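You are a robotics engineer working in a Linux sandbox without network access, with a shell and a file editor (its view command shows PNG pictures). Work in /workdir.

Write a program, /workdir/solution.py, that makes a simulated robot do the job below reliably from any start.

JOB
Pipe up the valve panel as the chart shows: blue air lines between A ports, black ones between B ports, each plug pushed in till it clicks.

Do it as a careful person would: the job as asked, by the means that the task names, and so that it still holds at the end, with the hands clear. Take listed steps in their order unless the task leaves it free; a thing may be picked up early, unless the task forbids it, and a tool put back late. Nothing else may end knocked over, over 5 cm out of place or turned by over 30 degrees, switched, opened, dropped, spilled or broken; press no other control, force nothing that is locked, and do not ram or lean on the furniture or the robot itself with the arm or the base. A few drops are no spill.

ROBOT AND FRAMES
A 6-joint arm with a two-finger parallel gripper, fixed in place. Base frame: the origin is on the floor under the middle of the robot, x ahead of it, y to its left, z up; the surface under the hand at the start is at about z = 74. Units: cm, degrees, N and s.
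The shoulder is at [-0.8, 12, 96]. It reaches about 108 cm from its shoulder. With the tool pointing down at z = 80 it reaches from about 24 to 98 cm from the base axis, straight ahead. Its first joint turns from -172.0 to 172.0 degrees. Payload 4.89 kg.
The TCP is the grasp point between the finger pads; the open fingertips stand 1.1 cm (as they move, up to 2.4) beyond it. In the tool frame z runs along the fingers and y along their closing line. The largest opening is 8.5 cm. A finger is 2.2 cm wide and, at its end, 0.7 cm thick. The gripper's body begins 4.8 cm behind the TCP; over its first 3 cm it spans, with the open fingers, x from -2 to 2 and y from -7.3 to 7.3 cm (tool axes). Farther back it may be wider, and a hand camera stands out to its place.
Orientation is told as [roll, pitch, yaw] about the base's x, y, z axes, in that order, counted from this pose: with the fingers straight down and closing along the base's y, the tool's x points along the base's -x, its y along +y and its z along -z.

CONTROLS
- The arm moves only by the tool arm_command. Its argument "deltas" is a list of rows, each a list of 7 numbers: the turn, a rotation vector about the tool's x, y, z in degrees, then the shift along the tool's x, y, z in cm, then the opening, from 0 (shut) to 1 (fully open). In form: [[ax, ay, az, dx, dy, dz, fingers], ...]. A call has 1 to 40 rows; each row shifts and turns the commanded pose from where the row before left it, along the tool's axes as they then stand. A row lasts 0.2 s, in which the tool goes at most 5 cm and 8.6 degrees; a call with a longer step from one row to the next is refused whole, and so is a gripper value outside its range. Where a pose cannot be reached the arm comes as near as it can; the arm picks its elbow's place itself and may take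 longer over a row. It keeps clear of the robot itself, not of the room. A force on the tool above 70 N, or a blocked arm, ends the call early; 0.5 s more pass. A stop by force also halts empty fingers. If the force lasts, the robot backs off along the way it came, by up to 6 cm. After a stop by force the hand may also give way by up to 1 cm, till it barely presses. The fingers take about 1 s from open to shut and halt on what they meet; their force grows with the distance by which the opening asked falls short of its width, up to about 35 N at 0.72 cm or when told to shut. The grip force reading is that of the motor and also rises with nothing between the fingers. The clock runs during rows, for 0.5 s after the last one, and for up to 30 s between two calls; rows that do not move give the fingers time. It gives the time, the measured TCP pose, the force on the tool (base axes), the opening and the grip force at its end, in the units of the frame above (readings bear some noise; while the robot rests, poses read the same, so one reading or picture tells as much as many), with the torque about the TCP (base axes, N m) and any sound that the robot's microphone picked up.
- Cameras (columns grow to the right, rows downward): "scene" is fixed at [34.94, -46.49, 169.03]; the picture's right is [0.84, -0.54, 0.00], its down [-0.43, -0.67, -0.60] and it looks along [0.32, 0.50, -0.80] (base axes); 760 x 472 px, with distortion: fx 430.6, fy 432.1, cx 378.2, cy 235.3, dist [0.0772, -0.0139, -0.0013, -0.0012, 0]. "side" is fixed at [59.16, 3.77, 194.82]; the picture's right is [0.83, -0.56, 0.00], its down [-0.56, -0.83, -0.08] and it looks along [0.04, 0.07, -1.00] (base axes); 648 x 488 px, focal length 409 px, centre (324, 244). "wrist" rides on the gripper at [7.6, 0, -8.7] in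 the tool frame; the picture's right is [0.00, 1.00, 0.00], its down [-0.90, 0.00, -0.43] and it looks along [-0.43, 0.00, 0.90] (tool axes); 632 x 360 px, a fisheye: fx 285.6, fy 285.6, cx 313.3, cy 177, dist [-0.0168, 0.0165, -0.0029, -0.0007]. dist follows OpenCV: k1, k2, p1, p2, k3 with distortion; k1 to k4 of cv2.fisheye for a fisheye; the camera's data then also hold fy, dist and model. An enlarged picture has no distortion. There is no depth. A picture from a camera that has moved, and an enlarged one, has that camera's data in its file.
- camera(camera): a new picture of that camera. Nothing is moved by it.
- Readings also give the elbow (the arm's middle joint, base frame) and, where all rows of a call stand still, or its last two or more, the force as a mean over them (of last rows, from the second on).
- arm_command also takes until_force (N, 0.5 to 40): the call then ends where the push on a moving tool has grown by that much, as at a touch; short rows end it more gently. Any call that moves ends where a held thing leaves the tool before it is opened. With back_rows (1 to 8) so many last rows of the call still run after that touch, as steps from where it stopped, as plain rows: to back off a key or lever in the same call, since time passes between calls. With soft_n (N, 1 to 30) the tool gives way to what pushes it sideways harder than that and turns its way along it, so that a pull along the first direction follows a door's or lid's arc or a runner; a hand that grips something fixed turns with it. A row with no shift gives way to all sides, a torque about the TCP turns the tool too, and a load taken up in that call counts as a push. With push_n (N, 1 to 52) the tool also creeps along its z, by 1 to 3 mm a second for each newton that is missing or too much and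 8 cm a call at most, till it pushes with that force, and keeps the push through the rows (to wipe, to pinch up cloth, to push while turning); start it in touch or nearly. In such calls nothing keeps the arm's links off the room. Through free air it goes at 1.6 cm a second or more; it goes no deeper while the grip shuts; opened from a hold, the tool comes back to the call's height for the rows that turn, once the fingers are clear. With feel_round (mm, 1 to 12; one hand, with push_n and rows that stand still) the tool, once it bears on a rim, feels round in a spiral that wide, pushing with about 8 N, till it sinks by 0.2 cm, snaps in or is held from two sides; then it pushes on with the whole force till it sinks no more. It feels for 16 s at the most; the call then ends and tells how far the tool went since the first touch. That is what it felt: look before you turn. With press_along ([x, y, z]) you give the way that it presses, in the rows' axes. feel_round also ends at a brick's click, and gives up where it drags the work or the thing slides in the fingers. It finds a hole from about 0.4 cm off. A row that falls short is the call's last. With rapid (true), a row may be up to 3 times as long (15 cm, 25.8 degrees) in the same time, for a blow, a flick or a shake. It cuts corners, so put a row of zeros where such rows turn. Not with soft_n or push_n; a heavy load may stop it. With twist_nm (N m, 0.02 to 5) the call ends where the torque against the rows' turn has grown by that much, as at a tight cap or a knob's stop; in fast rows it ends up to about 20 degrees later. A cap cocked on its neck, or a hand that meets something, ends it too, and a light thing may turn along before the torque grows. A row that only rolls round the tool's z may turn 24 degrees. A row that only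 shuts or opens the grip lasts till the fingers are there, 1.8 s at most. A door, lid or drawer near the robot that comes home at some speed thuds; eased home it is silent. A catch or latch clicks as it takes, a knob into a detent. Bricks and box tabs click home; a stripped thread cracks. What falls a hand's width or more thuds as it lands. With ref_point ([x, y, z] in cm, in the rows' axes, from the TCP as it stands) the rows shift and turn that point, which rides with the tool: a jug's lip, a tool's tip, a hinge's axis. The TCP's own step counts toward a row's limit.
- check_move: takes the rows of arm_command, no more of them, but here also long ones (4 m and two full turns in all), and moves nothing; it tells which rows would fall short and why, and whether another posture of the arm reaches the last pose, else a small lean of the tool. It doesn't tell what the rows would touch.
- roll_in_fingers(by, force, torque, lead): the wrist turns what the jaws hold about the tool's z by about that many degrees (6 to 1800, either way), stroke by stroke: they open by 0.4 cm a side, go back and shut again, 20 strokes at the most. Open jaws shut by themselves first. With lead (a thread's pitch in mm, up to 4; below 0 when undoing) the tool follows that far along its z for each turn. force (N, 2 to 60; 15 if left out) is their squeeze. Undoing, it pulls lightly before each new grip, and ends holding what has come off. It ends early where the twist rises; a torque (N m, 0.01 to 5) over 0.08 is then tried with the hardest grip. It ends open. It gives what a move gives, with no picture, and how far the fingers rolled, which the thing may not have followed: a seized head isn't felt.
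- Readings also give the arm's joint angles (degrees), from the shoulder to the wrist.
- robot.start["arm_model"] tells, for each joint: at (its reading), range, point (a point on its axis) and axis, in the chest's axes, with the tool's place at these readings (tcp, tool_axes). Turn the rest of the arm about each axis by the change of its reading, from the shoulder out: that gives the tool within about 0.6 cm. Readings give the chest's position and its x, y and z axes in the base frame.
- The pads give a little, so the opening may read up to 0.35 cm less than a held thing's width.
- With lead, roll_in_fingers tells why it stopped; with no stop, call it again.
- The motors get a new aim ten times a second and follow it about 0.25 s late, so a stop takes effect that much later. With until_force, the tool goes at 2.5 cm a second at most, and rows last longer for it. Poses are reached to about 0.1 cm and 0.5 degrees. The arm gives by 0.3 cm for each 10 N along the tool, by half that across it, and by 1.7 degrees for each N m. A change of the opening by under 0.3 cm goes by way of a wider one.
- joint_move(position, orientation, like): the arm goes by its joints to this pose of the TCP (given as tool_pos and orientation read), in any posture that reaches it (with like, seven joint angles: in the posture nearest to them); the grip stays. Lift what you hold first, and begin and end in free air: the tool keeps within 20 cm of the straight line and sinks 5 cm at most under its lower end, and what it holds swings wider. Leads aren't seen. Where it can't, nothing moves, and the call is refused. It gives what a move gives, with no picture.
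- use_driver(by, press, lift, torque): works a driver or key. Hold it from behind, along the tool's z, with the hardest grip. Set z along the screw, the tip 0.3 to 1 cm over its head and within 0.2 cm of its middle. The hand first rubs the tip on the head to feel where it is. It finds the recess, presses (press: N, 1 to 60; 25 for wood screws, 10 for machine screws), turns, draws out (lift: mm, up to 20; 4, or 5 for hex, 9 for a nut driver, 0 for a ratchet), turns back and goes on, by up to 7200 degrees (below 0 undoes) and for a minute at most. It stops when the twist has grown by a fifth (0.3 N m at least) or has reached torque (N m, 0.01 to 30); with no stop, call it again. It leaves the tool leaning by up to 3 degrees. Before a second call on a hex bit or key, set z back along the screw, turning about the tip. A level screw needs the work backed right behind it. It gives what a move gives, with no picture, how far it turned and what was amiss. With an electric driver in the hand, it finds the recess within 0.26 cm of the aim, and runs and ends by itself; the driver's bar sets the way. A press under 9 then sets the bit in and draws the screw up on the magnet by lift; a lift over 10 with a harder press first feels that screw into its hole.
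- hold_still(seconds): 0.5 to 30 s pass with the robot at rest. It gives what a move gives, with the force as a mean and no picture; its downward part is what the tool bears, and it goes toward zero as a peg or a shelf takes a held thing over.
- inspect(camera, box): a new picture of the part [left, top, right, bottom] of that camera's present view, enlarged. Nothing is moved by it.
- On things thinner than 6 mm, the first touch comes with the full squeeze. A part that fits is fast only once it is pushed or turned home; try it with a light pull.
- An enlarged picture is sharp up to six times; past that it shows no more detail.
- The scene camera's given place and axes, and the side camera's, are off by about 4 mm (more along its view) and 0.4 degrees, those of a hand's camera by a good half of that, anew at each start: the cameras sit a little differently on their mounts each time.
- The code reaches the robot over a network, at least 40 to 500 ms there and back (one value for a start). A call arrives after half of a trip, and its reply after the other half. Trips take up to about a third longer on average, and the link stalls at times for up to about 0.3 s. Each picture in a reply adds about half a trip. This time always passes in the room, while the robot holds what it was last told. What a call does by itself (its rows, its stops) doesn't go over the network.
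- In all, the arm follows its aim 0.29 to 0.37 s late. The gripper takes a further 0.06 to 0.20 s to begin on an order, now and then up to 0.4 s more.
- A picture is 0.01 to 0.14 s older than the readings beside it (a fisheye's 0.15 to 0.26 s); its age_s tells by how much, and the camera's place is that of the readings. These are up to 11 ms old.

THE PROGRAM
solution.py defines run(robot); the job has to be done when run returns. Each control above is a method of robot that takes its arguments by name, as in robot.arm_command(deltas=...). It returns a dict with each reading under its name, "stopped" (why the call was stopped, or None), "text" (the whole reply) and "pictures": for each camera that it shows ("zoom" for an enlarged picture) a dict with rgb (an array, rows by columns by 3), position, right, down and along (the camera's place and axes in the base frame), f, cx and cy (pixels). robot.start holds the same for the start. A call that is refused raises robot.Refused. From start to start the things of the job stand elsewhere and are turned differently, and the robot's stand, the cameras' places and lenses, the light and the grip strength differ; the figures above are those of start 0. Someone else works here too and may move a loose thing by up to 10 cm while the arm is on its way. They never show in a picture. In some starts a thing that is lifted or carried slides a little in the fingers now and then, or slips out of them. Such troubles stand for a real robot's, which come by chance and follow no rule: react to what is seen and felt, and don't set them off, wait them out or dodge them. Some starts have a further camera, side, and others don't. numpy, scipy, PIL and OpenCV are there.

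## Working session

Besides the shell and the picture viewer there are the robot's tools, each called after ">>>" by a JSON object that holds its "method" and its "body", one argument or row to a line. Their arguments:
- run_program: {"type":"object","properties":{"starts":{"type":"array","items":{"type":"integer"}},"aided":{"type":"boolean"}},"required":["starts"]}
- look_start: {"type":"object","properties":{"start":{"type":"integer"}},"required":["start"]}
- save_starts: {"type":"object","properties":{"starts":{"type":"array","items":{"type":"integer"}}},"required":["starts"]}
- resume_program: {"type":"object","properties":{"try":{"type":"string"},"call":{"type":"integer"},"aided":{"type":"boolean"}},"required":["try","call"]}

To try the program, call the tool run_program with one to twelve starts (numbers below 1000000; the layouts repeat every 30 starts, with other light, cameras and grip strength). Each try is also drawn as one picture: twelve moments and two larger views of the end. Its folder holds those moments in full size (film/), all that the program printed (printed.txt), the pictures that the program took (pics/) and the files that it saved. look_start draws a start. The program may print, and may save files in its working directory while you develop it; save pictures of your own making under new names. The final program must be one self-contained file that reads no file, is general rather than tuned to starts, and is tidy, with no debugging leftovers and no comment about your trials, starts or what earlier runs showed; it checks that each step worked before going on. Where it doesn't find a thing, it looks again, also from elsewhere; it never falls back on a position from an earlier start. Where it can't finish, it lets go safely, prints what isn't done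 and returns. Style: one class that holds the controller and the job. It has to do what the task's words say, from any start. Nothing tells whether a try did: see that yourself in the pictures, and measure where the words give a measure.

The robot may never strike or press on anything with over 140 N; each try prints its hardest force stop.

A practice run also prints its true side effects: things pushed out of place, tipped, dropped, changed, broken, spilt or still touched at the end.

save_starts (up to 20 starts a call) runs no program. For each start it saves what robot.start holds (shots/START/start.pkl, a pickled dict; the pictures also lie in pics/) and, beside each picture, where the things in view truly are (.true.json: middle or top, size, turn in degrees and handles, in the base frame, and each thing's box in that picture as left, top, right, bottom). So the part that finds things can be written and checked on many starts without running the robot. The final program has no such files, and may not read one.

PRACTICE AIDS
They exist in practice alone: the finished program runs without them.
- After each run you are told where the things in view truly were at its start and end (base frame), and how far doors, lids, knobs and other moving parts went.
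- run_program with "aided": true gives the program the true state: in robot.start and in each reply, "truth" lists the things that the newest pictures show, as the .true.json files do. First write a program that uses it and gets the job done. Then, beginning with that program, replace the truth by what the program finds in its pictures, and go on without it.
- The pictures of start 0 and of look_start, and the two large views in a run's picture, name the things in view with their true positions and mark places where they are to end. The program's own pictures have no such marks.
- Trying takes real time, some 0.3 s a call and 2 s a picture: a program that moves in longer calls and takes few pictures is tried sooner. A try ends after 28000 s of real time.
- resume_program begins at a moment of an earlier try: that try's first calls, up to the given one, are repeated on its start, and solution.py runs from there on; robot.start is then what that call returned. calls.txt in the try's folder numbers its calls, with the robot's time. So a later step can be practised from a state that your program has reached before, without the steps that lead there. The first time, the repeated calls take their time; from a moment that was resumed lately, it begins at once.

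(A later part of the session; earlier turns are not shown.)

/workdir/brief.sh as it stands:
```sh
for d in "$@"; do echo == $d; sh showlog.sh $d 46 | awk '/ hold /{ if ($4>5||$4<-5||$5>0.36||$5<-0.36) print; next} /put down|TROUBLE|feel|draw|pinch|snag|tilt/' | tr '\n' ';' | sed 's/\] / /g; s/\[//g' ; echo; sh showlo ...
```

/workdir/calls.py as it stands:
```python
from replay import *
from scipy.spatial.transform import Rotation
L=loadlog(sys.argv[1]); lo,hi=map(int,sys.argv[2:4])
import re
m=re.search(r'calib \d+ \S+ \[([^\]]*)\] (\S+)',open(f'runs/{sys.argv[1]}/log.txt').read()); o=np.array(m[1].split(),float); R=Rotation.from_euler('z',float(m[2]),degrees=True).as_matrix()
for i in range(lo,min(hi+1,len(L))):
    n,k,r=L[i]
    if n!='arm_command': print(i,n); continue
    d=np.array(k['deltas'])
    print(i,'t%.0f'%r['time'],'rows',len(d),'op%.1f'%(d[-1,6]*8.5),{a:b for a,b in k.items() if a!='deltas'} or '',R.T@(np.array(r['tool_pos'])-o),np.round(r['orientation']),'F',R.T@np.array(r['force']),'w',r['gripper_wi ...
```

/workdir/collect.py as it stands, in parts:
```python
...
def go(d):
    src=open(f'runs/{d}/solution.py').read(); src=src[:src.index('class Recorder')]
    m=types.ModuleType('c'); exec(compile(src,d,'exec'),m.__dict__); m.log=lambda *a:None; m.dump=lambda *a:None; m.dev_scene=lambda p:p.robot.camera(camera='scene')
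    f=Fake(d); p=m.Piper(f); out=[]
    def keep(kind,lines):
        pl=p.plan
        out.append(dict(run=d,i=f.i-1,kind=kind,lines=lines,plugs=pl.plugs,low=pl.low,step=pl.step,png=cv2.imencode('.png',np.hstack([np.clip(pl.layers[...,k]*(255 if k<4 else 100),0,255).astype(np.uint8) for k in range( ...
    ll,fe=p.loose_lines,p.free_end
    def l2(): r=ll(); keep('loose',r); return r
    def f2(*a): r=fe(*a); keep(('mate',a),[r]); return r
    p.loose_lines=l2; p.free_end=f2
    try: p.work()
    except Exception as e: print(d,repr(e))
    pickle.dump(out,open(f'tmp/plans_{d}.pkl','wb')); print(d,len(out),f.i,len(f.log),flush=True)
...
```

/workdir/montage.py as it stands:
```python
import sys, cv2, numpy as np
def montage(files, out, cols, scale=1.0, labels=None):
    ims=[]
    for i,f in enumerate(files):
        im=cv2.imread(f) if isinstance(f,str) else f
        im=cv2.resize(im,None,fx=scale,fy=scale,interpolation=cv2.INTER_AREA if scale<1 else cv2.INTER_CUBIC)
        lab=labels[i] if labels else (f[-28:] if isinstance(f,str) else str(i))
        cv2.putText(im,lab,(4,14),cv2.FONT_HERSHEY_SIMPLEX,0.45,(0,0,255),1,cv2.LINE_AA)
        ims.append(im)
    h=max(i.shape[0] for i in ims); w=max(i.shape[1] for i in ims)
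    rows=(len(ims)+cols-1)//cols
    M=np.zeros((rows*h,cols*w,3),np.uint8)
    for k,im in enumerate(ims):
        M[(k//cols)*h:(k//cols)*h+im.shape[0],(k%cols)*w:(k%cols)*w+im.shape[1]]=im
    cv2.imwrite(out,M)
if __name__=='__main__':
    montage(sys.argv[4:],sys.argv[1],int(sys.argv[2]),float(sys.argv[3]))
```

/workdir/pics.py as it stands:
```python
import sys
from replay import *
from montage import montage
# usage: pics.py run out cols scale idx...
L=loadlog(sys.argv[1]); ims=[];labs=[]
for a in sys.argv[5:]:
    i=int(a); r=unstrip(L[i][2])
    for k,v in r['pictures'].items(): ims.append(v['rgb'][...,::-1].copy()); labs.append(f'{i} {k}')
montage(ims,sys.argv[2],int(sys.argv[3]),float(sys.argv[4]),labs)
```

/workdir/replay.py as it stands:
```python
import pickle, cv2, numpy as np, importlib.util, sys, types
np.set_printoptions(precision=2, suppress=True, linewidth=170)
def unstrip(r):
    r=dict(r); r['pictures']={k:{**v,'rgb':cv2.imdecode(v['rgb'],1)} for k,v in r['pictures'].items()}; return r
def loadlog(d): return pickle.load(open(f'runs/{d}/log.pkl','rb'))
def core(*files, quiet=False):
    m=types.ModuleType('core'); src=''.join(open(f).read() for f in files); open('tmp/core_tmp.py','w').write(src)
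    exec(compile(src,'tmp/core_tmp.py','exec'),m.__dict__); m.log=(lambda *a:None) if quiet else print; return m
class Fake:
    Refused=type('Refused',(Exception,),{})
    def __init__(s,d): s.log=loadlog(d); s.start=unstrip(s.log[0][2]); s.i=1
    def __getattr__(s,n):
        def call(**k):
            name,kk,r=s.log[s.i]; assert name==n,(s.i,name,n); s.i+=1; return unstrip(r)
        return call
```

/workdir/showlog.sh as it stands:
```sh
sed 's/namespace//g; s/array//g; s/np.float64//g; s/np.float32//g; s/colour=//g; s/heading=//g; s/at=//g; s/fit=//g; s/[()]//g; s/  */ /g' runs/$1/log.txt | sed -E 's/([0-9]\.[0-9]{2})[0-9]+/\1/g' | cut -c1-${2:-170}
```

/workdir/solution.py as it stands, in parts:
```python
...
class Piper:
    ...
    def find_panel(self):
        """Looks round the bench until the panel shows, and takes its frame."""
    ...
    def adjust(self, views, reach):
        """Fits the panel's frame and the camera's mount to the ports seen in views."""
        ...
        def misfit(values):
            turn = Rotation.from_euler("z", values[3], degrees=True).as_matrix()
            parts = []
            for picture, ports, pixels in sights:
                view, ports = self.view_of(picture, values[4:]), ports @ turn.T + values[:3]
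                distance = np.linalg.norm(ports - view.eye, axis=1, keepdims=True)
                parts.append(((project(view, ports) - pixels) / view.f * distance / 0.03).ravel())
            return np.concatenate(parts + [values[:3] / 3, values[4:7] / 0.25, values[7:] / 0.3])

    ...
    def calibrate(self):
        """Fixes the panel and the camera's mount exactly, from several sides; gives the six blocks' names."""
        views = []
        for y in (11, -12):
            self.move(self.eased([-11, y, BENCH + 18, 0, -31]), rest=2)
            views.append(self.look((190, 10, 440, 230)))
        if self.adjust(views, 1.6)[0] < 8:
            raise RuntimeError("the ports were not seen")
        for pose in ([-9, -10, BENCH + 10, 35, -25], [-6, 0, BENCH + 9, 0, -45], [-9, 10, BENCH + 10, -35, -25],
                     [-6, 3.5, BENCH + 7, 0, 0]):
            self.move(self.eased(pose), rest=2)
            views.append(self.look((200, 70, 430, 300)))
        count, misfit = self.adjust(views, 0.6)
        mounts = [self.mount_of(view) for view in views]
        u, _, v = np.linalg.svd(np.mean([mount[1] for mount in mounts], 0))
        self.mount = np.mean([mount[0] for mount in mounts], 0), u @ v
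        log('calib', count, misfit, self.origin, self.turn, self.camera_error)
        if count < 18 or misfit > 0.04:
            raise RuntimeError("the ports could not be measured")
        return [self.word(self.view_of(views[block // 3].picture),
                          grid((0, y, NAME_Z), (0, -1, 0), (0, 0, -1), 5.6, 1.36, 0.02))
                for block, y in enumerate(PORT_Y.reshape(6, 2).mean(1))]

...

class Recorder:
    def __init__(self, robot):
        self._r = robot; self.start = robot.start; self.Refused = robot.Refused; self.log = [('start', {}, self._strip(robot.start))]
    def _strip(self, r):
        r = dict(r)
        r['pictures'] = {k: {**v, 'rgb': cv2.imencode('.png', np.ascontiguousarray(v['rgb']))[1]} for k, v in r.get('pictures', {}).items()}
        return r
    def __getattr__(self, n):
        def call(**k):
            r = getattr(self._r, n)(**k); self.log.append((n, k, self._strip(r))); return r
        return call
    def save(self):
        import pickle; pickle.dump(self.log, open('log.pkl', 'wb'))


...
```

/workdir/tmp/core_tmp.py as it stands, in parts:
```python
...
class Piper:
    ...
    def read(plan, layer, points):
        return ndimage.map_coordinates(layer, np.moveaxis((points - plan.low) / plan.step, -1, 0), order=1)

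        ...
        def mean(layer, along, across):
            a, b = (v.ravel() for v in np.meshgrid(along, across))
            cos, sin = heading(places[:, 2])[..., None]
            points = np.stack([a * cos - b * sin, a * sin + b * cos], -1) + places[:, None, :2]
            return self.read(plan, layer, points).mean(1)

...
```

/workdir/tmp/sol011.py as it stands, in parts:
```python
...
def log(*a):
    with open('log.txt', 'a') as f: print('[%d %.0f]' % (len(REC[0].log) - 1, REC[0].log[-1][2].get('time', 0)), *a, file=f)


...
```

View /workdir/tmp/m.png

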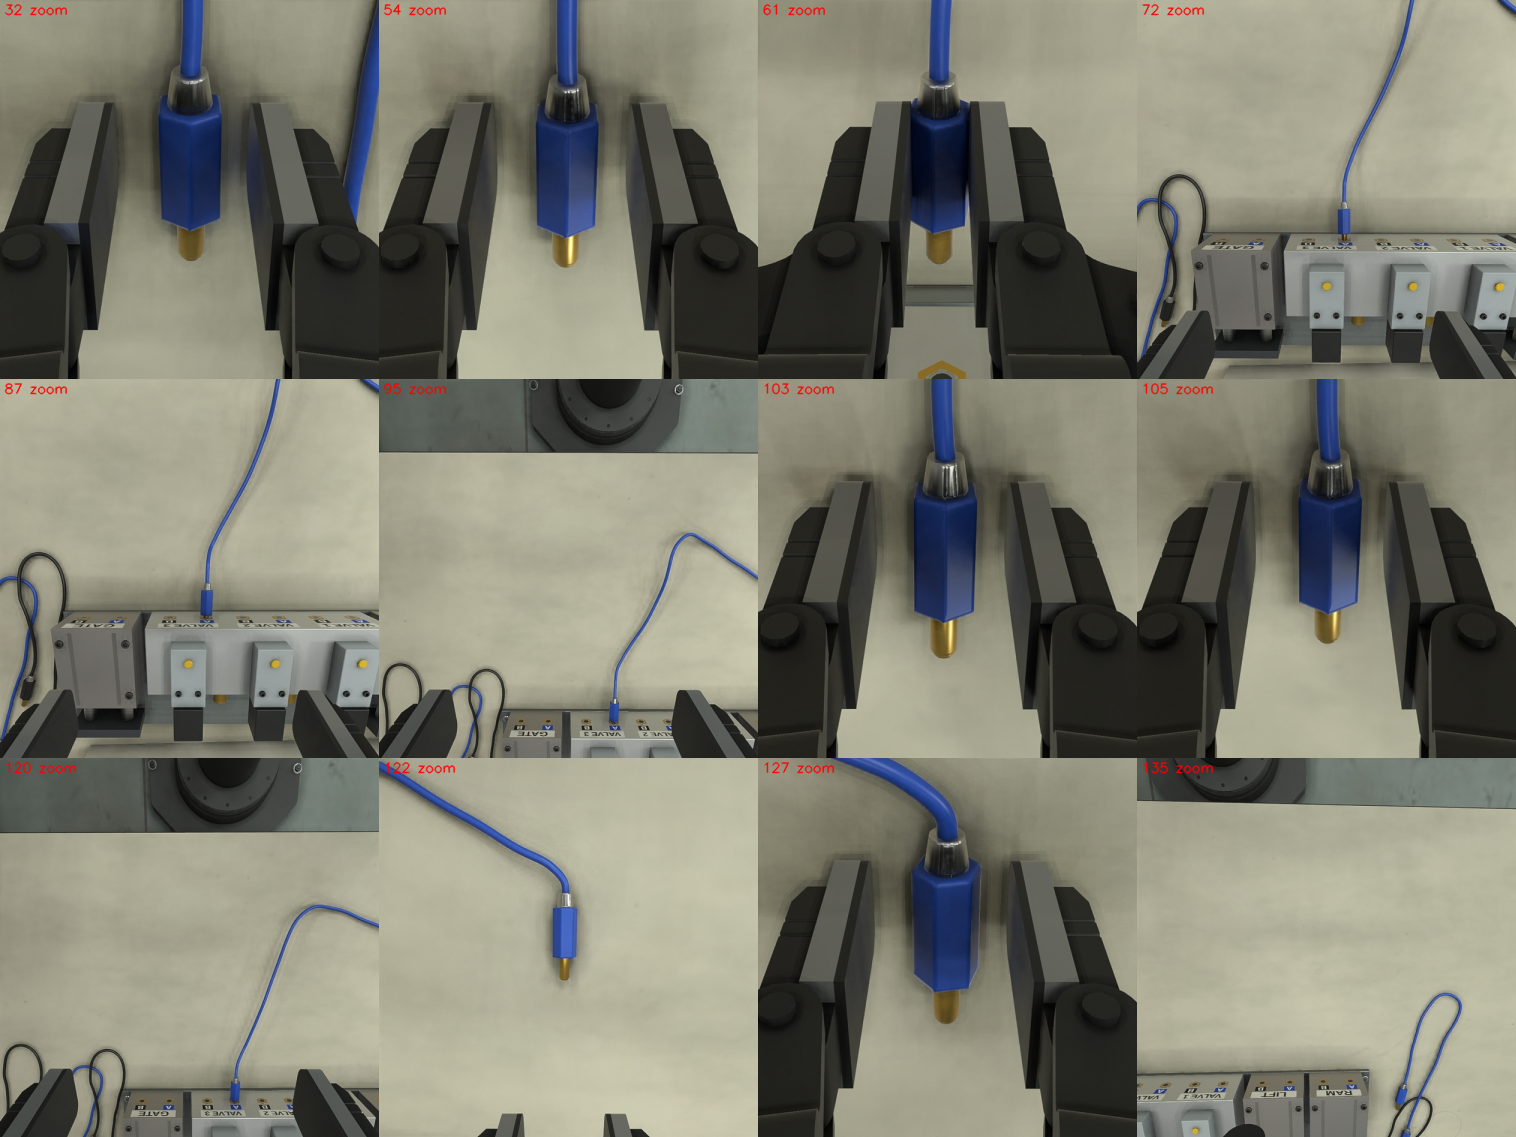

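```bash
cd /workdir && python3 calls.py 021_start93 26 36 | cut -c1-200;  python3 calls.py 021_start93 50 56 | cut -c1-200; cat > stat3.py <<'EOF'
import re,glob,sys,numpy as np
np.set_printoptions(precision=2,suppress=True,linewidth=200)
def clean(s): return re.sub(r'np\.float\d+\(|\)|array\(','',s)
rows=[]
for d in sorted(glob.glob('runs/01[78]_*')+glob.glob('runs/02*')):
    try: t=open(d+'/log.txt').read()
    except: continue
    c=re.search(r'calib \d+ \S+ \[([^\]]*)\] \S+ \[([^\]]*)\]',t); z=float(c[1].split()[2])
    pin=[float(m.split()[2]) for m in re.findall(r'pinch \[[^\]]*\] \[([^\]]*)\]',t)][:5]
    sh=np.array([[float(w),float(p.split()[2]),float(f.split()[2])] for w,p,f in re.findall(r'shut (\S+) \[([^\]]*)\] \[([^\]]*)\]',t)]); sh=sh[sh[:,0]>1]
    pre=np.array([[float(a.split()[2]),float(b.split()[2]),float(w)] for a,b,w in re.findall(r'pre \d+ \[([^\]]*)\] \[([^\]]*)\] (\S+)',t)])
    rows.append((z,d[5:],np.mean(pin) if pin else np.nan,sh[:,1].mean(),sh[:,1].max(),sh[:,2].mean(),np.median(sh[:,0]),t.count('push False'),t.count('left the tool'),c[2]))
for r in sorted(rows): print('%.2f %-14s pinch %.2f shut mean %.2f max %.2f Fz %.2f w %.2f pushfail %d slips %d  %s'%r)
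EOF
python3 stat3.py
```

```text
26 t52 rows 28 op2.7  [ 8.66 47.51 88.3 ] [ 0. -0.  3.] F [-0.1 -1.5  0.8] w 2.68 g 0.0  
27 inspect
28 t55 rows 6 op2.7  [ 2.7  47.17 81.18] [ 0. -0.  3.] F [ 0.4 -0.3 -0.1] w 2.68 g 0.0  
29 t58 rows 12 op2.7 {'until_force': 5} [ 2.63 47.15 76.66] [ 0. -0.  3.] F [0.3 0.  0.7] w 2.68 g 0.0  
30 t59 rows 2 op2.7  [ 2.62 47.15 76.65] [ 0. -0.  3.] F [-0.3 -0.4 -0.1] w 2.68 g 0.0  
31 t60 rows 2 op2.7  [ 2.56 47.07 76.65] [ 0. -0.  3.] F [-0.7  1.1 -0.5] w 2.68 g 0.1  
32 inspect
33 t62 rows 2 op0.0  [ 2.59 47.04 76.74] [ 0. -0.  3.] F [-0.3 -0.7  0.9] w 1.33 g 44.0  
34 t63 rows 3 op0.0  [ 2.47 47.04 80.66] [ 0. -0.  3.] F [ 0.  -0.7  0.1] w 1.33 g 44.1  
35 t87 rows 21 op0.0 {'until_force': 8} [  2.42  47.06 138.02] [  0. -60.  -0.] F [-0.9 -0.  -0.4] w 1.33 g 43.4  
36 t95 rows 38 op0.0  [-12.12  17.71 123.54] [ 0. -4.  0.] F [ 0.1  0.2 -0.2] w 0.0 g 35.6 thud stopped in row 36: the held thing left the tool; the commanded pose is
50 t129 rows 6 op2.7  [-16.98  20.13  81.14] [-0.  0. 81.] F [-0.4  0.3 -0.4] w 2.69 g 0.1  
51 t132 rows 12 op2.7 {'until_force': 5} [-17.    20.03  76.65] [-0.  0. 81.] F [-0.   1.4 -0.5] w 2.69 g 0.1  
52 t134 rows 2 op2.7  [-17.01  20.03  76.64] [-0.  0. 81.] F [-0.2  0.2  0.8] w 2.69 g 0.0  
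53 t135 rows 2 op2.7  [-17.09  19.96  76.66] [-0.  0. 81.] F [-0.8 -0.8  0.3] w 2.69 g 0.1  
54 inspect
55 t137 rows 2 op0.0  [-17.06  19.96  76.76] [-0.  0. 81.] F [-0.4  0.2  2.4] w 1.31 g 43.8  
56 t138 rows 3 op0.0  [-16.98  19.94  80.73] [-0.  0. 81.] F [-0.8 -0.1  0.6] w 1.31 g 43.5  
-0.09 018_start71    pinch nan shut mean 76.56 max 76.65 Fz 0.52 w 1.38 pushfail 0 slips 0   0.09  0.05  0.27  0.19 -0.14 -0.01
-0.09 021_start130   pinch 76.62 shut mean 76.57 max 76.63 Fz 0.17 w 1.40 pushfail 0 slips 0   0.33 -0.   -0.58  0.01  0.04 -0.02
-0.07 020_start116   pinch 76.61 shut mean 76.56 max 76.70 Fz 0.76 w 1.40 pushfail 0 slips 0  -0.22 -0.07  0.14 -0.43 -0.06 -0.28
-0.07 020_start67    pinch 76.60 shut mean 76.55 max 76.62 Fz 0.60 w 1.39 pushfail 0 slips 0   0.13 -0.06 -0.16  0.09 -0.04  0.04
-0.06 017_start59    pinch 76.58 shut mean 76.53 max 76.59 Fz 0.13 w 1.41 pushfail 0 slips 0   0.   -0.11  0.16  0.14  0.05 -0.12
-0.06 018_start102   pinch nan shut mean 76.58 max 76.67 Fz 0.47 w 1.40 pushfail 0 slips 0  -0.04 -0.02  0.22 -0.12 -0.07 -0.09
-0.06 018_start66    pinch 76.60 shut mean 76.55 max 76.60 Fz 0.23 w 1.40 pushfail 0 slips 1  -0.29 -0.01 -0.28  0.14 -0.04 -0.13
-0.06 020_start63    pinch 76.58 shut mean 76.56 max 76.65 Fz 0.20 w 1.41 pushfail 1 slips 0  -0.01 -0.38  0.06 -0.06  0.14 -0.2 
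-0.06 021_start103   pinch 76.58 shut mean 76.55 max 76.61 Fz 0.42 w 1.40 pushfail 0 slips 0  -0.24 -0.23  0.07 -0.21 -0.29  0.14
-0.05 018_start86    pinch 76.59 shut mean 76.55 max 76.73 Fz 0.76 w 1.39 pushfail 0 slips 0  -0.05 -0.1   0.34 -0.22  0.04 -0.19
-0.05 020_start145   pinch 76.58 shut mean 76.56 max 76.66 Fz 0.10 w 1.39 pushfail 0 slips 0   0.24 -0.04 -0.2  -0.03  0.15  0.  
-0.05 020_start73    pinch 76.58 shut mean 76.55 max 76.63 Fz 0.29 w 1.40 pushfail 0 slips 0   0.23 -0.2   0.37 -0.18  0.06 -0.14
-0.05 021_start146   pinch 76.57 shut mean 76.56 max 76.69 Fz 0.47 w 1.40 pushfail 1 slips 0  -0.16  0.31 -0.03  0.   -0.01  0.06
-0.05 021_start175   pinch 76.57 shut mean 76.58 max 76.65 Fz 0.12 w 1.40 pushfail 0 slips 0  -0.1  -0.03 -0.25 -0.12  0.02  0.11
-0.05 021_start92    pinch 76.58 shut mean 76.58 max 76.67 Fz -0.01 w 1.39 pushfail 1 slips 0   0.07  0.12  0.28 -0.   -0.05 -0.07
-0.04 017_start72    pinch nan shut mean 76.58 max 76.69 Fz 0.05 w 1.40 pushfail 0 slips 0  -0.02 -0.16  0.64  0.2  -0.18  0.03
-0.04 018_start115   pinch 76.61 shut mean 76.56 max 76.63 Fz 0.06 w 1.40 pushfail 0 slips 0   0.1  -0.06 -0.08 -0.03  0.29 -0.14
-0.04 018_start60    pinch 76.56 shut mean 76.55 max 76.61 Fz 0.34 w 1.40 pushfail 0 slips 0  -0.08  0.17  0.08  0.28 -0.15 -0.03
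-0.04 020_start89    pinch 76.57 shut mean 76.56 max 76.62 Fz 0.09 w 1.40 pushfail 0 slips 0  -0.09 -0.29 -0.2   0.3  -0.04 -0.16
-0.04 021_start104   pinch nan shut mean 76.57 max 76.66 Fz 0.08 w 1.40 pushfail 0 slips 0  -0.13 -0.09  0.35 -0.08 -0.03  0.1 
-0.04 021_start98    pinch nan shut mean 76.56 max 76.64 Fz 0.19 w 1.40 pushfail 0 slips 0   0.06  0.09 -0.06 -0.03  0.04  0.06
-0.03 017_start31    pinch 76.55 shut mean 76.58 max 76.65 Fz 0.02 w 1.40 pushfail 0 slips 0  -0.03  0.12  0.24 -0.16 -0.    0.14
-0.03 017_start58    pinch nan shut mean 76.55 max 76.63 Fz 0.06 w 1.41 pushfail 0 slips 0  -0.01  0.14 -0.   -0.05  0.13 -0.16
-0.03 018_start105   pinch 76.56 shut mean 76.55 max 76.62 Fz 0.30 w 1.40 pushfail 0 slips 0   0.16 -0.06  0.37  0.14 -0.02  0.24
-0.03 018_start70    pinch 76.49 shut mean 76.56 max 76.64 Fz 0.19 w 1.39 pushfail 0 slips 0  -0.07  0.11  0.11  0.13 -0.07  0.26
-0.03 020_start68    pinch 76.55 shut mean 76.58 max 76.78 Fz 0.15 w 1.40 pushfail 0 slips 1   0.01 -0.01 -0.34 -0.15  0.27 -0.06
-0.03 020_start76    pinch 76.62 shut mean 76.55 max 76.63 Fz 0.36 w 1.40 pushfail 0 slips 0  -0.08  0.02 -0.03 -0.07 -0.23  0.1 
-0.02 017_start75    pinch 76.58 shut mean 76.55 max 76.63 Fz 0.10 w 1.40 pushfail 0 slips 0  -0.33 -0.   -0.24 -0.07 -0.06  0.03
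-0.02 018_start69    pinch 76.56 shut mean 76.56 max 76.64 Fz 0.31 w 1.40 pushfail 0 slips 0  -0.01 -0.03  0.17 -0.16  0.02 -0.08
-0.02 020_start62    pinch 76.71 shut mean 76.58 max 76.65 Fz 0.08 w 1.40 pushfail 0 slips 0  -0.01  0.08 -0.1   0.03 -0.05  0.08
-0.02 021_start106   pinch nan shut mean 76.59 max 76.78 Fz 0.27 w 1.39 pushfail 0 slips 0  -0.18 -0.04  0.21  0.25  0.07 -0.33
-0.00 017_start84    pinch 76.52 shut mean 76.53 max 76.61 Fz 0.14 w 1.40 pushfail 0 slips 0   0.03  0.13 -0.05  0.15 -0.02 -0.11
-0.00 020_start100   pinch 76.51 shut mean 76.60 max 77.04 Fz 0.00 w 1.40 pushfail 1 slips 1   0.01  0.15 -0.01  0.33 -0.07 -0.08
0.01 021_start126   pinch 76.52 shut mean 76.56 max 76.81 Fz 0.08 w 1.40 pushfail 0 slips 0   0.06  0.06  0.64 -0.07 -0.06  0.08
0.01 021_start135   pinch 76.51 shut mean 76.56 max 76.62 Fz 0.10 w 1.40 pushfail 0 slips 0  -0.14  0.26  0.28  0.22 -0.22 -0.08
0.02 017_start34    pinch nan shut mean 76.55 max 76.63 Fz 0.12 w 1.40 pushfail 0 slips 0  -0.07  0.31 -0.23  0.04  0.02  0.05
0.02 020_start74    pinch 76.55 shut mean 76.58 max 76.68 Fz 0.26 w 1.39 pushfail 0 slips 0  -0.01  0.08  0.2   0.04 -0.01  0.07
0.02 021_start119   pinch 76.40 shut mean 76.57 max 76.63 Fz 0.00 w 1.40 pushfail 0 slips 1   0.17 -0.01  0.52 -0.09  0.15 -0.07
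0.04 017_start52    pinch 76.49 shut mean 76.57 max 76.76 Fz 0.28 w 1.39 pushfail 0 slips 0  -0.06 -0.01  0.11 -0.09 -0.1  -0.04
0.04 017_start85    pinch 76.49 shut mean 76.56 max 76.66 Fz 0.13 w 1.38 pushfail 0 slips 0  -0.11  0.22  0.07 -0.01  0.18 -0.04
0.05 017_start57    pinch 76.56 shut mean 76.55 max 76.63 Fz 0.18 w 1.39 pushfail 0 slips 0   0.25  0.04 -0.04  0.05  0.06 -0.12
0.05 018_start65    pinch 76.48 shut mean 76.57 max 76.66 Fz 0.07 w 1.39 pushfail 0 slips 0  0.08 0.01 0.36 0.04 0.02 0.01
0.05 018_start77    pinch 76.54 shut mean 76.58 max 76.63 Fz 0.13 w 1.40 pushfail 0 slips 0   0.07 -0.49 -0.25 -0.02 -0.05 -0.24
0.05 020_start96    pinch 76.46 shut mean 76.55 max 76.65 Fz 0.03 w 1.40 pushfail 0 slips 0   0.08 -0.11 -0.38 -0.11  0.17 -0.07
0.06 018_start79    pinch nan shut mean 76.56 max 76.64 Fz 0.11 w 1.40 pushfail 0 slips 0   0.19 -0.03  0.19 -0.27 -0.17 -0.28
0.15 021_start93    pinch 76.00 shut mean 76.70 max 76.76 Fz 0.67 w 1.32 pushfail 2 slips 1   0.    0.06 -0.05  0.34 -0.01  0.04
```

```bash
cd /workdir && sh brief.sh $(ls runs | grep ^021_ | grep -v t93) | cut -c1-220; python3 - <<'EOF'
from replay import *
L=loadlog('021_start119'); print(len(L))
EOF
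python3 pics.py 021_start119 tmp/m.png 2 1.2 396 398
```

```text
== 021_start103
292 766 pinch  5.98 -32.3 76.57 6. 0.   6;
0.89/-0.02 0.93/-0.02 0.92/-0.00 0.90/-0.04 0.90/-0.02 0.91/-0.02 0.92/-0.00 0.92/-0.02 0.90/-0.00 0.94/-0.00 0.99/0.05 0.92/-0.00 
== 021_start104

0.91/-0.00 0.93/-0.02 0.93/-0.00 0.96/0.01 0.91/-0.00 0.91/-0.02 0.91/-0.00 0.91/-0.02 0.89/-0.02 0.91/-0.02 0.90/-0.02 0.93/-0.02 
== 021_start106
139 0 tilt  7.96 36.93 76.68 5. 3.2 ];
0.91/0.01 0.92/-0.02 0.90/-0.00 0.96/0.01 0.91/-0.00 0.91/-0.02 0.90/-0.00 0.86/-0.02 0.89/-0.02 0.85/-0.00 0.89/-0.02 0.91/-0.04 
== 021_start119
142 338 pinch 19.01 33.24 76.57 9. 0.  18;310 799 TROUBLE a move ended early stopped i;
0.91/0.01 0.89/-0.04 0.93/-0.00 0.87/-0.04 0.98/0.05 0.85/-0.04 0.89/-0.02 0.87/-0.04 0.88/-0.04 0.84/-0.06 0.89/-0.04 0.89/-0.04 
== 021_start126
193 477 pinch  -3.48 -46.01 76.57 -22. 0. ];221 0 hold 1.91 0.41;221 0 put down -8. -2. 76.57 -0. 0. ];246 0 hold -8.96 0.0;246 0 put down  -8. -18. 76.57 -0. 0. ];265 0 tilt -23.12 -23.04 76.61 48. -4.48];295 0 tilt -15
0.86/-0.06 0.89/-0.08 0.87/-0.06 0.86/-0.08 0.87/-0.06 0.84/-0.08 0.90/0.01 0.73/-0.02 0.87/-0.04 0.86/-0.06 0.90/-0.04 0.94/-0.00 
== 021_start130
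138 342 pinch 19.88 32.1 76.57 7. 0.  20.;
0.97/0.05 1.00/0.15 0.98/0.05 0.99/0.03 0.99/0.07 0.97/0.03 0.96/0.03 0.95/0.01 0.95/0.01 0.95/0.01 0.96/0.03 0.95/0.01 
== 021_start135
137 325 pinch 15.61 30.84 76.57 -9. 0.  1;
0.92/-0.00 0.93/-0.02 0.90/-0.02 0.92/-0.02 0.89/-0.02 0.73/-0.00 0.86/-0.04 0.88/-0.06 0.86/-0.06 0.87/-0.06 0.85/-0.06 0.81/-0.06 
== 021_start146
82 180 pinch  -2.85 46.33 76.57 -12. 0.  ;131 0 tilt -17.74 24.8 76.66 4. -14.72];141 347 feel True -1.77 22.91 79.64 -8.54;
0.94/0.01 0.83/0.03 0.96/0.03 0.98/0.03 0.99/0.05 0.98/0.01 0.95/0.01 0.95/-0.00 0.96/0.01 0.97/0.01 0.99/0.05 0.99/0.03 
== 021_start175
82 190 pinch  17.15 32.48 76.57 -15. 0.  ;
0.93/-0.00 0.94/-0.00 0.94/-0.00 0.83/-0.00 0.93/-0.00 0.88/-0.00 0.93/-0.02 0.93/-0.02 0.94/-0.00 0.92/-0.02 0.92/-0.02 0.93/-0.02 
== 021_start92
99 270 feel True  -1.6 -13.74 79.61 -8.45;307 793 pinch  5.42 -44.56 76.57 22. 0.  ;349 0 draw in cost=0.99, grasp=-22.84, -19.;356 952 pinch -22.84 -19.93 76.57 -65. 0. ];
0.93/-0.00 0.94/-0.00 0.94/0.01 0.94/-0.00 0.96/0.01 0.95/0.01 0.98/0.05 0.98/0.03 0.99/0.05 0.98/0.03 0.99/0.07 1.00/0.05 
== 021_start98

0.95/0.01 0.97/-0.00 0.93/0.01 0.94/-0.00 0.93/-0.00 0.88/0.01 0.89/-0.02 0.90/-0.06 0.89/-0.04 0.88/-0.08 0.86/-0.06 0.89/-0.06 
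399
```

View /workdir/tmp/m.png

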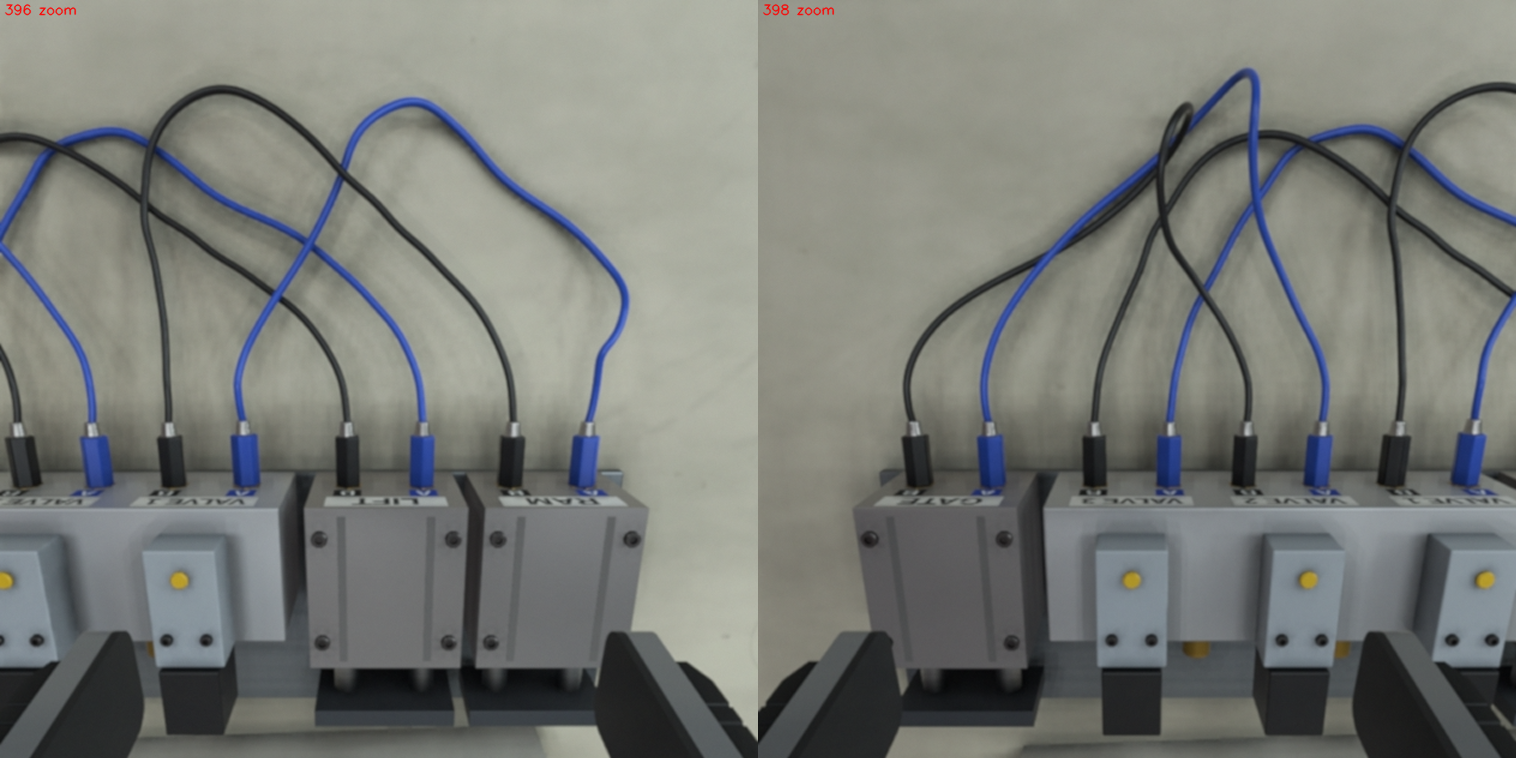

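```bash
cd /workdir && cat > t26.py <<'EOF'
from replay import *
import glob,os
z=[]
for d in sorted(glob.glob('runs/018_*')+glob.glob('runs/02[01]_*')):
    d=d[5:]
    if d=='021_start93': continue
    L=loadlog(d); row=[]
    for i,(n,k,r) in enumerate(L):
        if k.get('until_force')==3 and r['stopped']: row.append((r['tool_pos'][2],r['force'][2],L[i-1][2]['tool_pos'][2]))
    if row: print(d,np.array(row[:4]).ravel()); z+=row
z=np.array(z); print(np.percentile(z[:,0],[0,5,25,50,75,95,100]))
EOF
python3 t26.py
```

```text
018_start105 [76.42  1.3  77.4  76.43  1.1  77.59]
018_start115 [76.42  0.   77.5 ]
018_start60 [76.43  0.2  77.46]
018_start65 [76.42  0.7  77.41]
018_start66 [76.42  0.9  77.37 76.43  0.3  77.34 76.42  1.8  77.62]
018_start69 [76.44  0.1  77.5  76.43  0.9  77.63]
018_start70 [76.41 -0.4  77.43]
018_start77 [76.41  1.6  77.65 76.45  1.   77.63]
018_start86 [76.44  0.6  77.47 76.41  1.1  77.51 76.42  0.2  77.59 76.75  1.4  77.53]
020_start100 [76.41  0.9  77.72 76.42  0.2  77.48]
020_start116 [76.42  0.6  77.52]
020_start145 [76.43  0.6  77.68]
020_start62 [76.67  0.9  77.54]
020_start63 [76.42  0.7  77.44]
020_start67 [76.42  0.9  77.56]
020_start68 [76.41  1.   77.43]
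020_start73 [76.42  0.   77.56 76.43  0.6  77.4 ]
020_start74 [76.43  1.5  77.57 76.44  1.   77.62 76.42  1.9  77.57]
020_start76 [76.44 -0.2  77.6  76.43  0.7  77.56 76.4   1.   77.61]
020_start89 [76.42  0.3  77.61]
020_start96 [76.44  1.1  77.61 76.43  0.3  77.52 76.41 -0.7  77.48 77.61  0.7  77.6 ]
021_start103 [76.44  0.8  77.58]
021_start119 [76.42  0.7  77.57]
021_start126 [76.44  0.2  77.61 77.61  0.3  77.77 76.42  0.5  77.54]
021_start130 [76.42  0.8  77.4 ]
021_start135 [76.4  -0.2  77.58]
021_start146 [76.41  0.9  77.42]
021_start175 [76.41  0.2  77.6 ]
021_start92 [76.43  0.   77.38 76.42  0.6  77.56]
[76.4  76.41 76.42 76.42 76.44 76.81 77.61]
```

```bash
cd /workdir && cat > t27.py <<'EOF'
from replay import *
import re
for d in sys.argv[1:]:
    src=open(f'runs/{d}/solution.py').read(); src=src[:src.index('class Recorder')]
    src=src.replace('values[:3] / 3,','(values[:3]+(0,0,self.origin[2]*self.fix)) / (3,3,0.003 if self.fix else 3),').replace("        mounts = [self.mount_of","        self.views=views\n        mounts = [self.mount_of")
    m=types.ModuleType('c'); exec(compile(src,d,'exec'),m.__dict__); m.log=lambda *a:None; m.dump=lambda *a:None
    f=Fake(d); p=m.Piper(f); p.fix=0; p.find_panel(); p.calibrate()
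    print(d,p.adjust(p.views,0.6),p.origin,round(p.turn,2),p.camera_error)
    p.fix=1
    for _ in range(2): r=p.adjust(p.views,0.6)
    print('      fixed',r,p.origin,round(p.turn,2),p.camera_error)
EOF
python3 t27.py 021_start93 021_start130 018_start71 018_start79 021_start92 020_start116
```

```text
021_start93 (31, np.float64(0.00862632708337099)) [67.52  4.88  0.16] -0.06 [ 0.    0.06 -0.05  0.34 -0.01  0.04]
      fixed (31, np.float64(0.009580184698767319)) [67.51  4.88  0.  ] -0.05 [ 0.   -0.07  0.02  0.34 -0.    0.04]
021_start130 (31, np.float64(0.0038277774635111705)) [51.24 30.11 -0.09] 44.97 [ 0.33  0.   -0.58  0.    0.03 -0.02]
      fixed (31, np.float64(0.004634394356119054)) [51.25 30.12 -0.  ] 44.96 [ 0.32  0.07 -0.61  0.02  0.03 -0.03]
018_start71 (31, np.float64(0.004650250978012011)) [44.19 37.15 -0.09] 45.02 [ 0.09  0.05  0.27  0.19 -0.14 -0.01]
      fixed (31, np.float64(0.007718625651232298)) [44.2  37.16 -0.  ] 45.01 [ 0.08  0.12  0.24  0.2  -0.15 -0.02]
018_start79 (31, np.float64(0.004523953482808864)) [57.52 -4.96  0.05] 0.02 [ 0.2  -0.03  0.19 -0.27 -0.17 -0.28]
      fixed (31, np.float64(0.004797321635479309)) [57.51 -4.96  0.  ] 0.03 [ 0.2  -0.08  0.21 -0.27 -0.16 -0.28]
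021_start92 (31, np.float64(0.0032429004132833966)) [67.52 -5.07 -0.05] 0.05 [ 0.07  0.11  0.28 -0.   -0.05 -0.07]
      fixed (31, np.float64(0.003653714500823766)) [67.53 -5.07 -0.  ] 0.04 [ 0.07  0.16  0.26  0.01 -0.06 -0.07]
020_start116 (30, np.float64(0.004672194336871084)) [57.5  14.94 -0.08] -0.01 [-0.22 -0.07  0.14 -0.43 -0.07 -0.28]
      fixed (30, np.float64(0.004834460623846426)) [57.51 14.94 -0.  ] -0.02 [-0.22 -0.01  0.11 -0.43 -0.07 -0.29]
```

```bash
cd /workdir && grep -n "mount" src/[abcd]_*.py; cat > t28.py <<'EOF'
from replay import *
import glob
class Stop(Exception): pass
out=[]
for d in sorted(glob.glob('runs/02[01]_*')):
    d=d[5:]
    src=open(f'runs/{d}/solution.py').read(); src=src[:src.index('class Recorder')]
    m=types.ModuleType('c'); exec(compile(src,d,'exec'),m.__dict__); m.log=lambda *a:None; m.dump=lambda *a:None
    f=Fake(d); p=m.Piper(f); p.find_panel(); a=p.adjust; o=[]
    def adj(v,r):
        x=a(v,r); o.append(np.r_[p.origin,p.turn]); return x
    p.adjust=adj; p.calibrate(); print(d,o[0][2].round(2),o[0]-o[1])
EOF
python3 t28.py
```

```text
src/a_head.py:155:        self.mount = None                    # the hand camera's given place and axes in the tool frame
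src/a_head.py:339:        """A picture with its camera in the panel's frame, corrected for the error of its mount."""
src/a_head.py:352:    def mount_of(self, view):
src/a_head.py:371:                    pose = np.r_[eye - attitude(0, pitch) @ self.mount[0], 0, pitch]
src/a_head.py:449:        """Fits the panel's frame and the camera's mount to the ports seen in views."""
src/a_head.py:475:        """Fixes the panel and the camera's mount exactly, from several sides; gives the six blocks' names."""
src/a_head.py:487:        mounts = [self.mount_of(view) for view in views]
src/a_head.py:488:        u, _, v = np.linalg.svd(np.mean([mount[1] for mount in mounts], 0))
src/a_head.py:489:        self.mount = np.mean([mount[0] for mount in mounts], 0), u @ v
020_start100 -0.26 [-0.11 -0.15 -0.26  0.01]
020_start116 0.22 [0.06 0.2  0.29 0.02]
020_start145 -0.12 [ 0.2  -0.21 -0.07 -0.  ]
020_start62 -0.15 [ 0.03  0.03 -0.13 -0.02]
020_start63 0.3 [0.19 0.05 0.36 0.  ]
020_start67 -0.14 [ 0.19 -0.01 -0.07  0.01]
020_start68 -0.15 [ 0.21  0.26 -0.12  0.  ]
020_start73 0.38 [-0.13 -0.22  0.43  0.01]
020_start74 0.04 [-0.23 -0.01  0.03 -0.03]
020_start76 -0.04 [ 0.02  0.04 -0.01  0.01]
020_start89 -0.04 [ 0.24  0.08  0.   -0.  ]
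020_start96 -0.04 [ 0.33  0.24 -0.09 -0.02]
021_start103 0.24 [0.13 0.14 0.3  0.01]
021_start104 0.24 [-0.21  0.11  0.28  0.01]
021_start106 0.02 [-0.26 -0.06  0.04  0.  ]
021_start119 0.34 [-0.39 -0.18  0.32 -0.  ]
021_start126 0.34 [-0.32 -0.44  0.33  0.01]
021_start130 -0.42 [ 0.58  0.11 -0.33 -0.02]
021_start135 -0.15 [-0.42  0.05 -0.16 -0.02]
021_start146 -0.32 [-0.14  0.15 -0.27  0.01]
021_start175 -0.12 [ 0.26  0.11 -0.07  0.02]
021_start92 -0.0 [-0.31 -0.08  0.05  0.  ]
021_start93 -0.06 [-0.1  -0.   -0.21 -0.  ]
021_start98 -0.15 [ 0.05 -0.03 -0.11  0.02]
```

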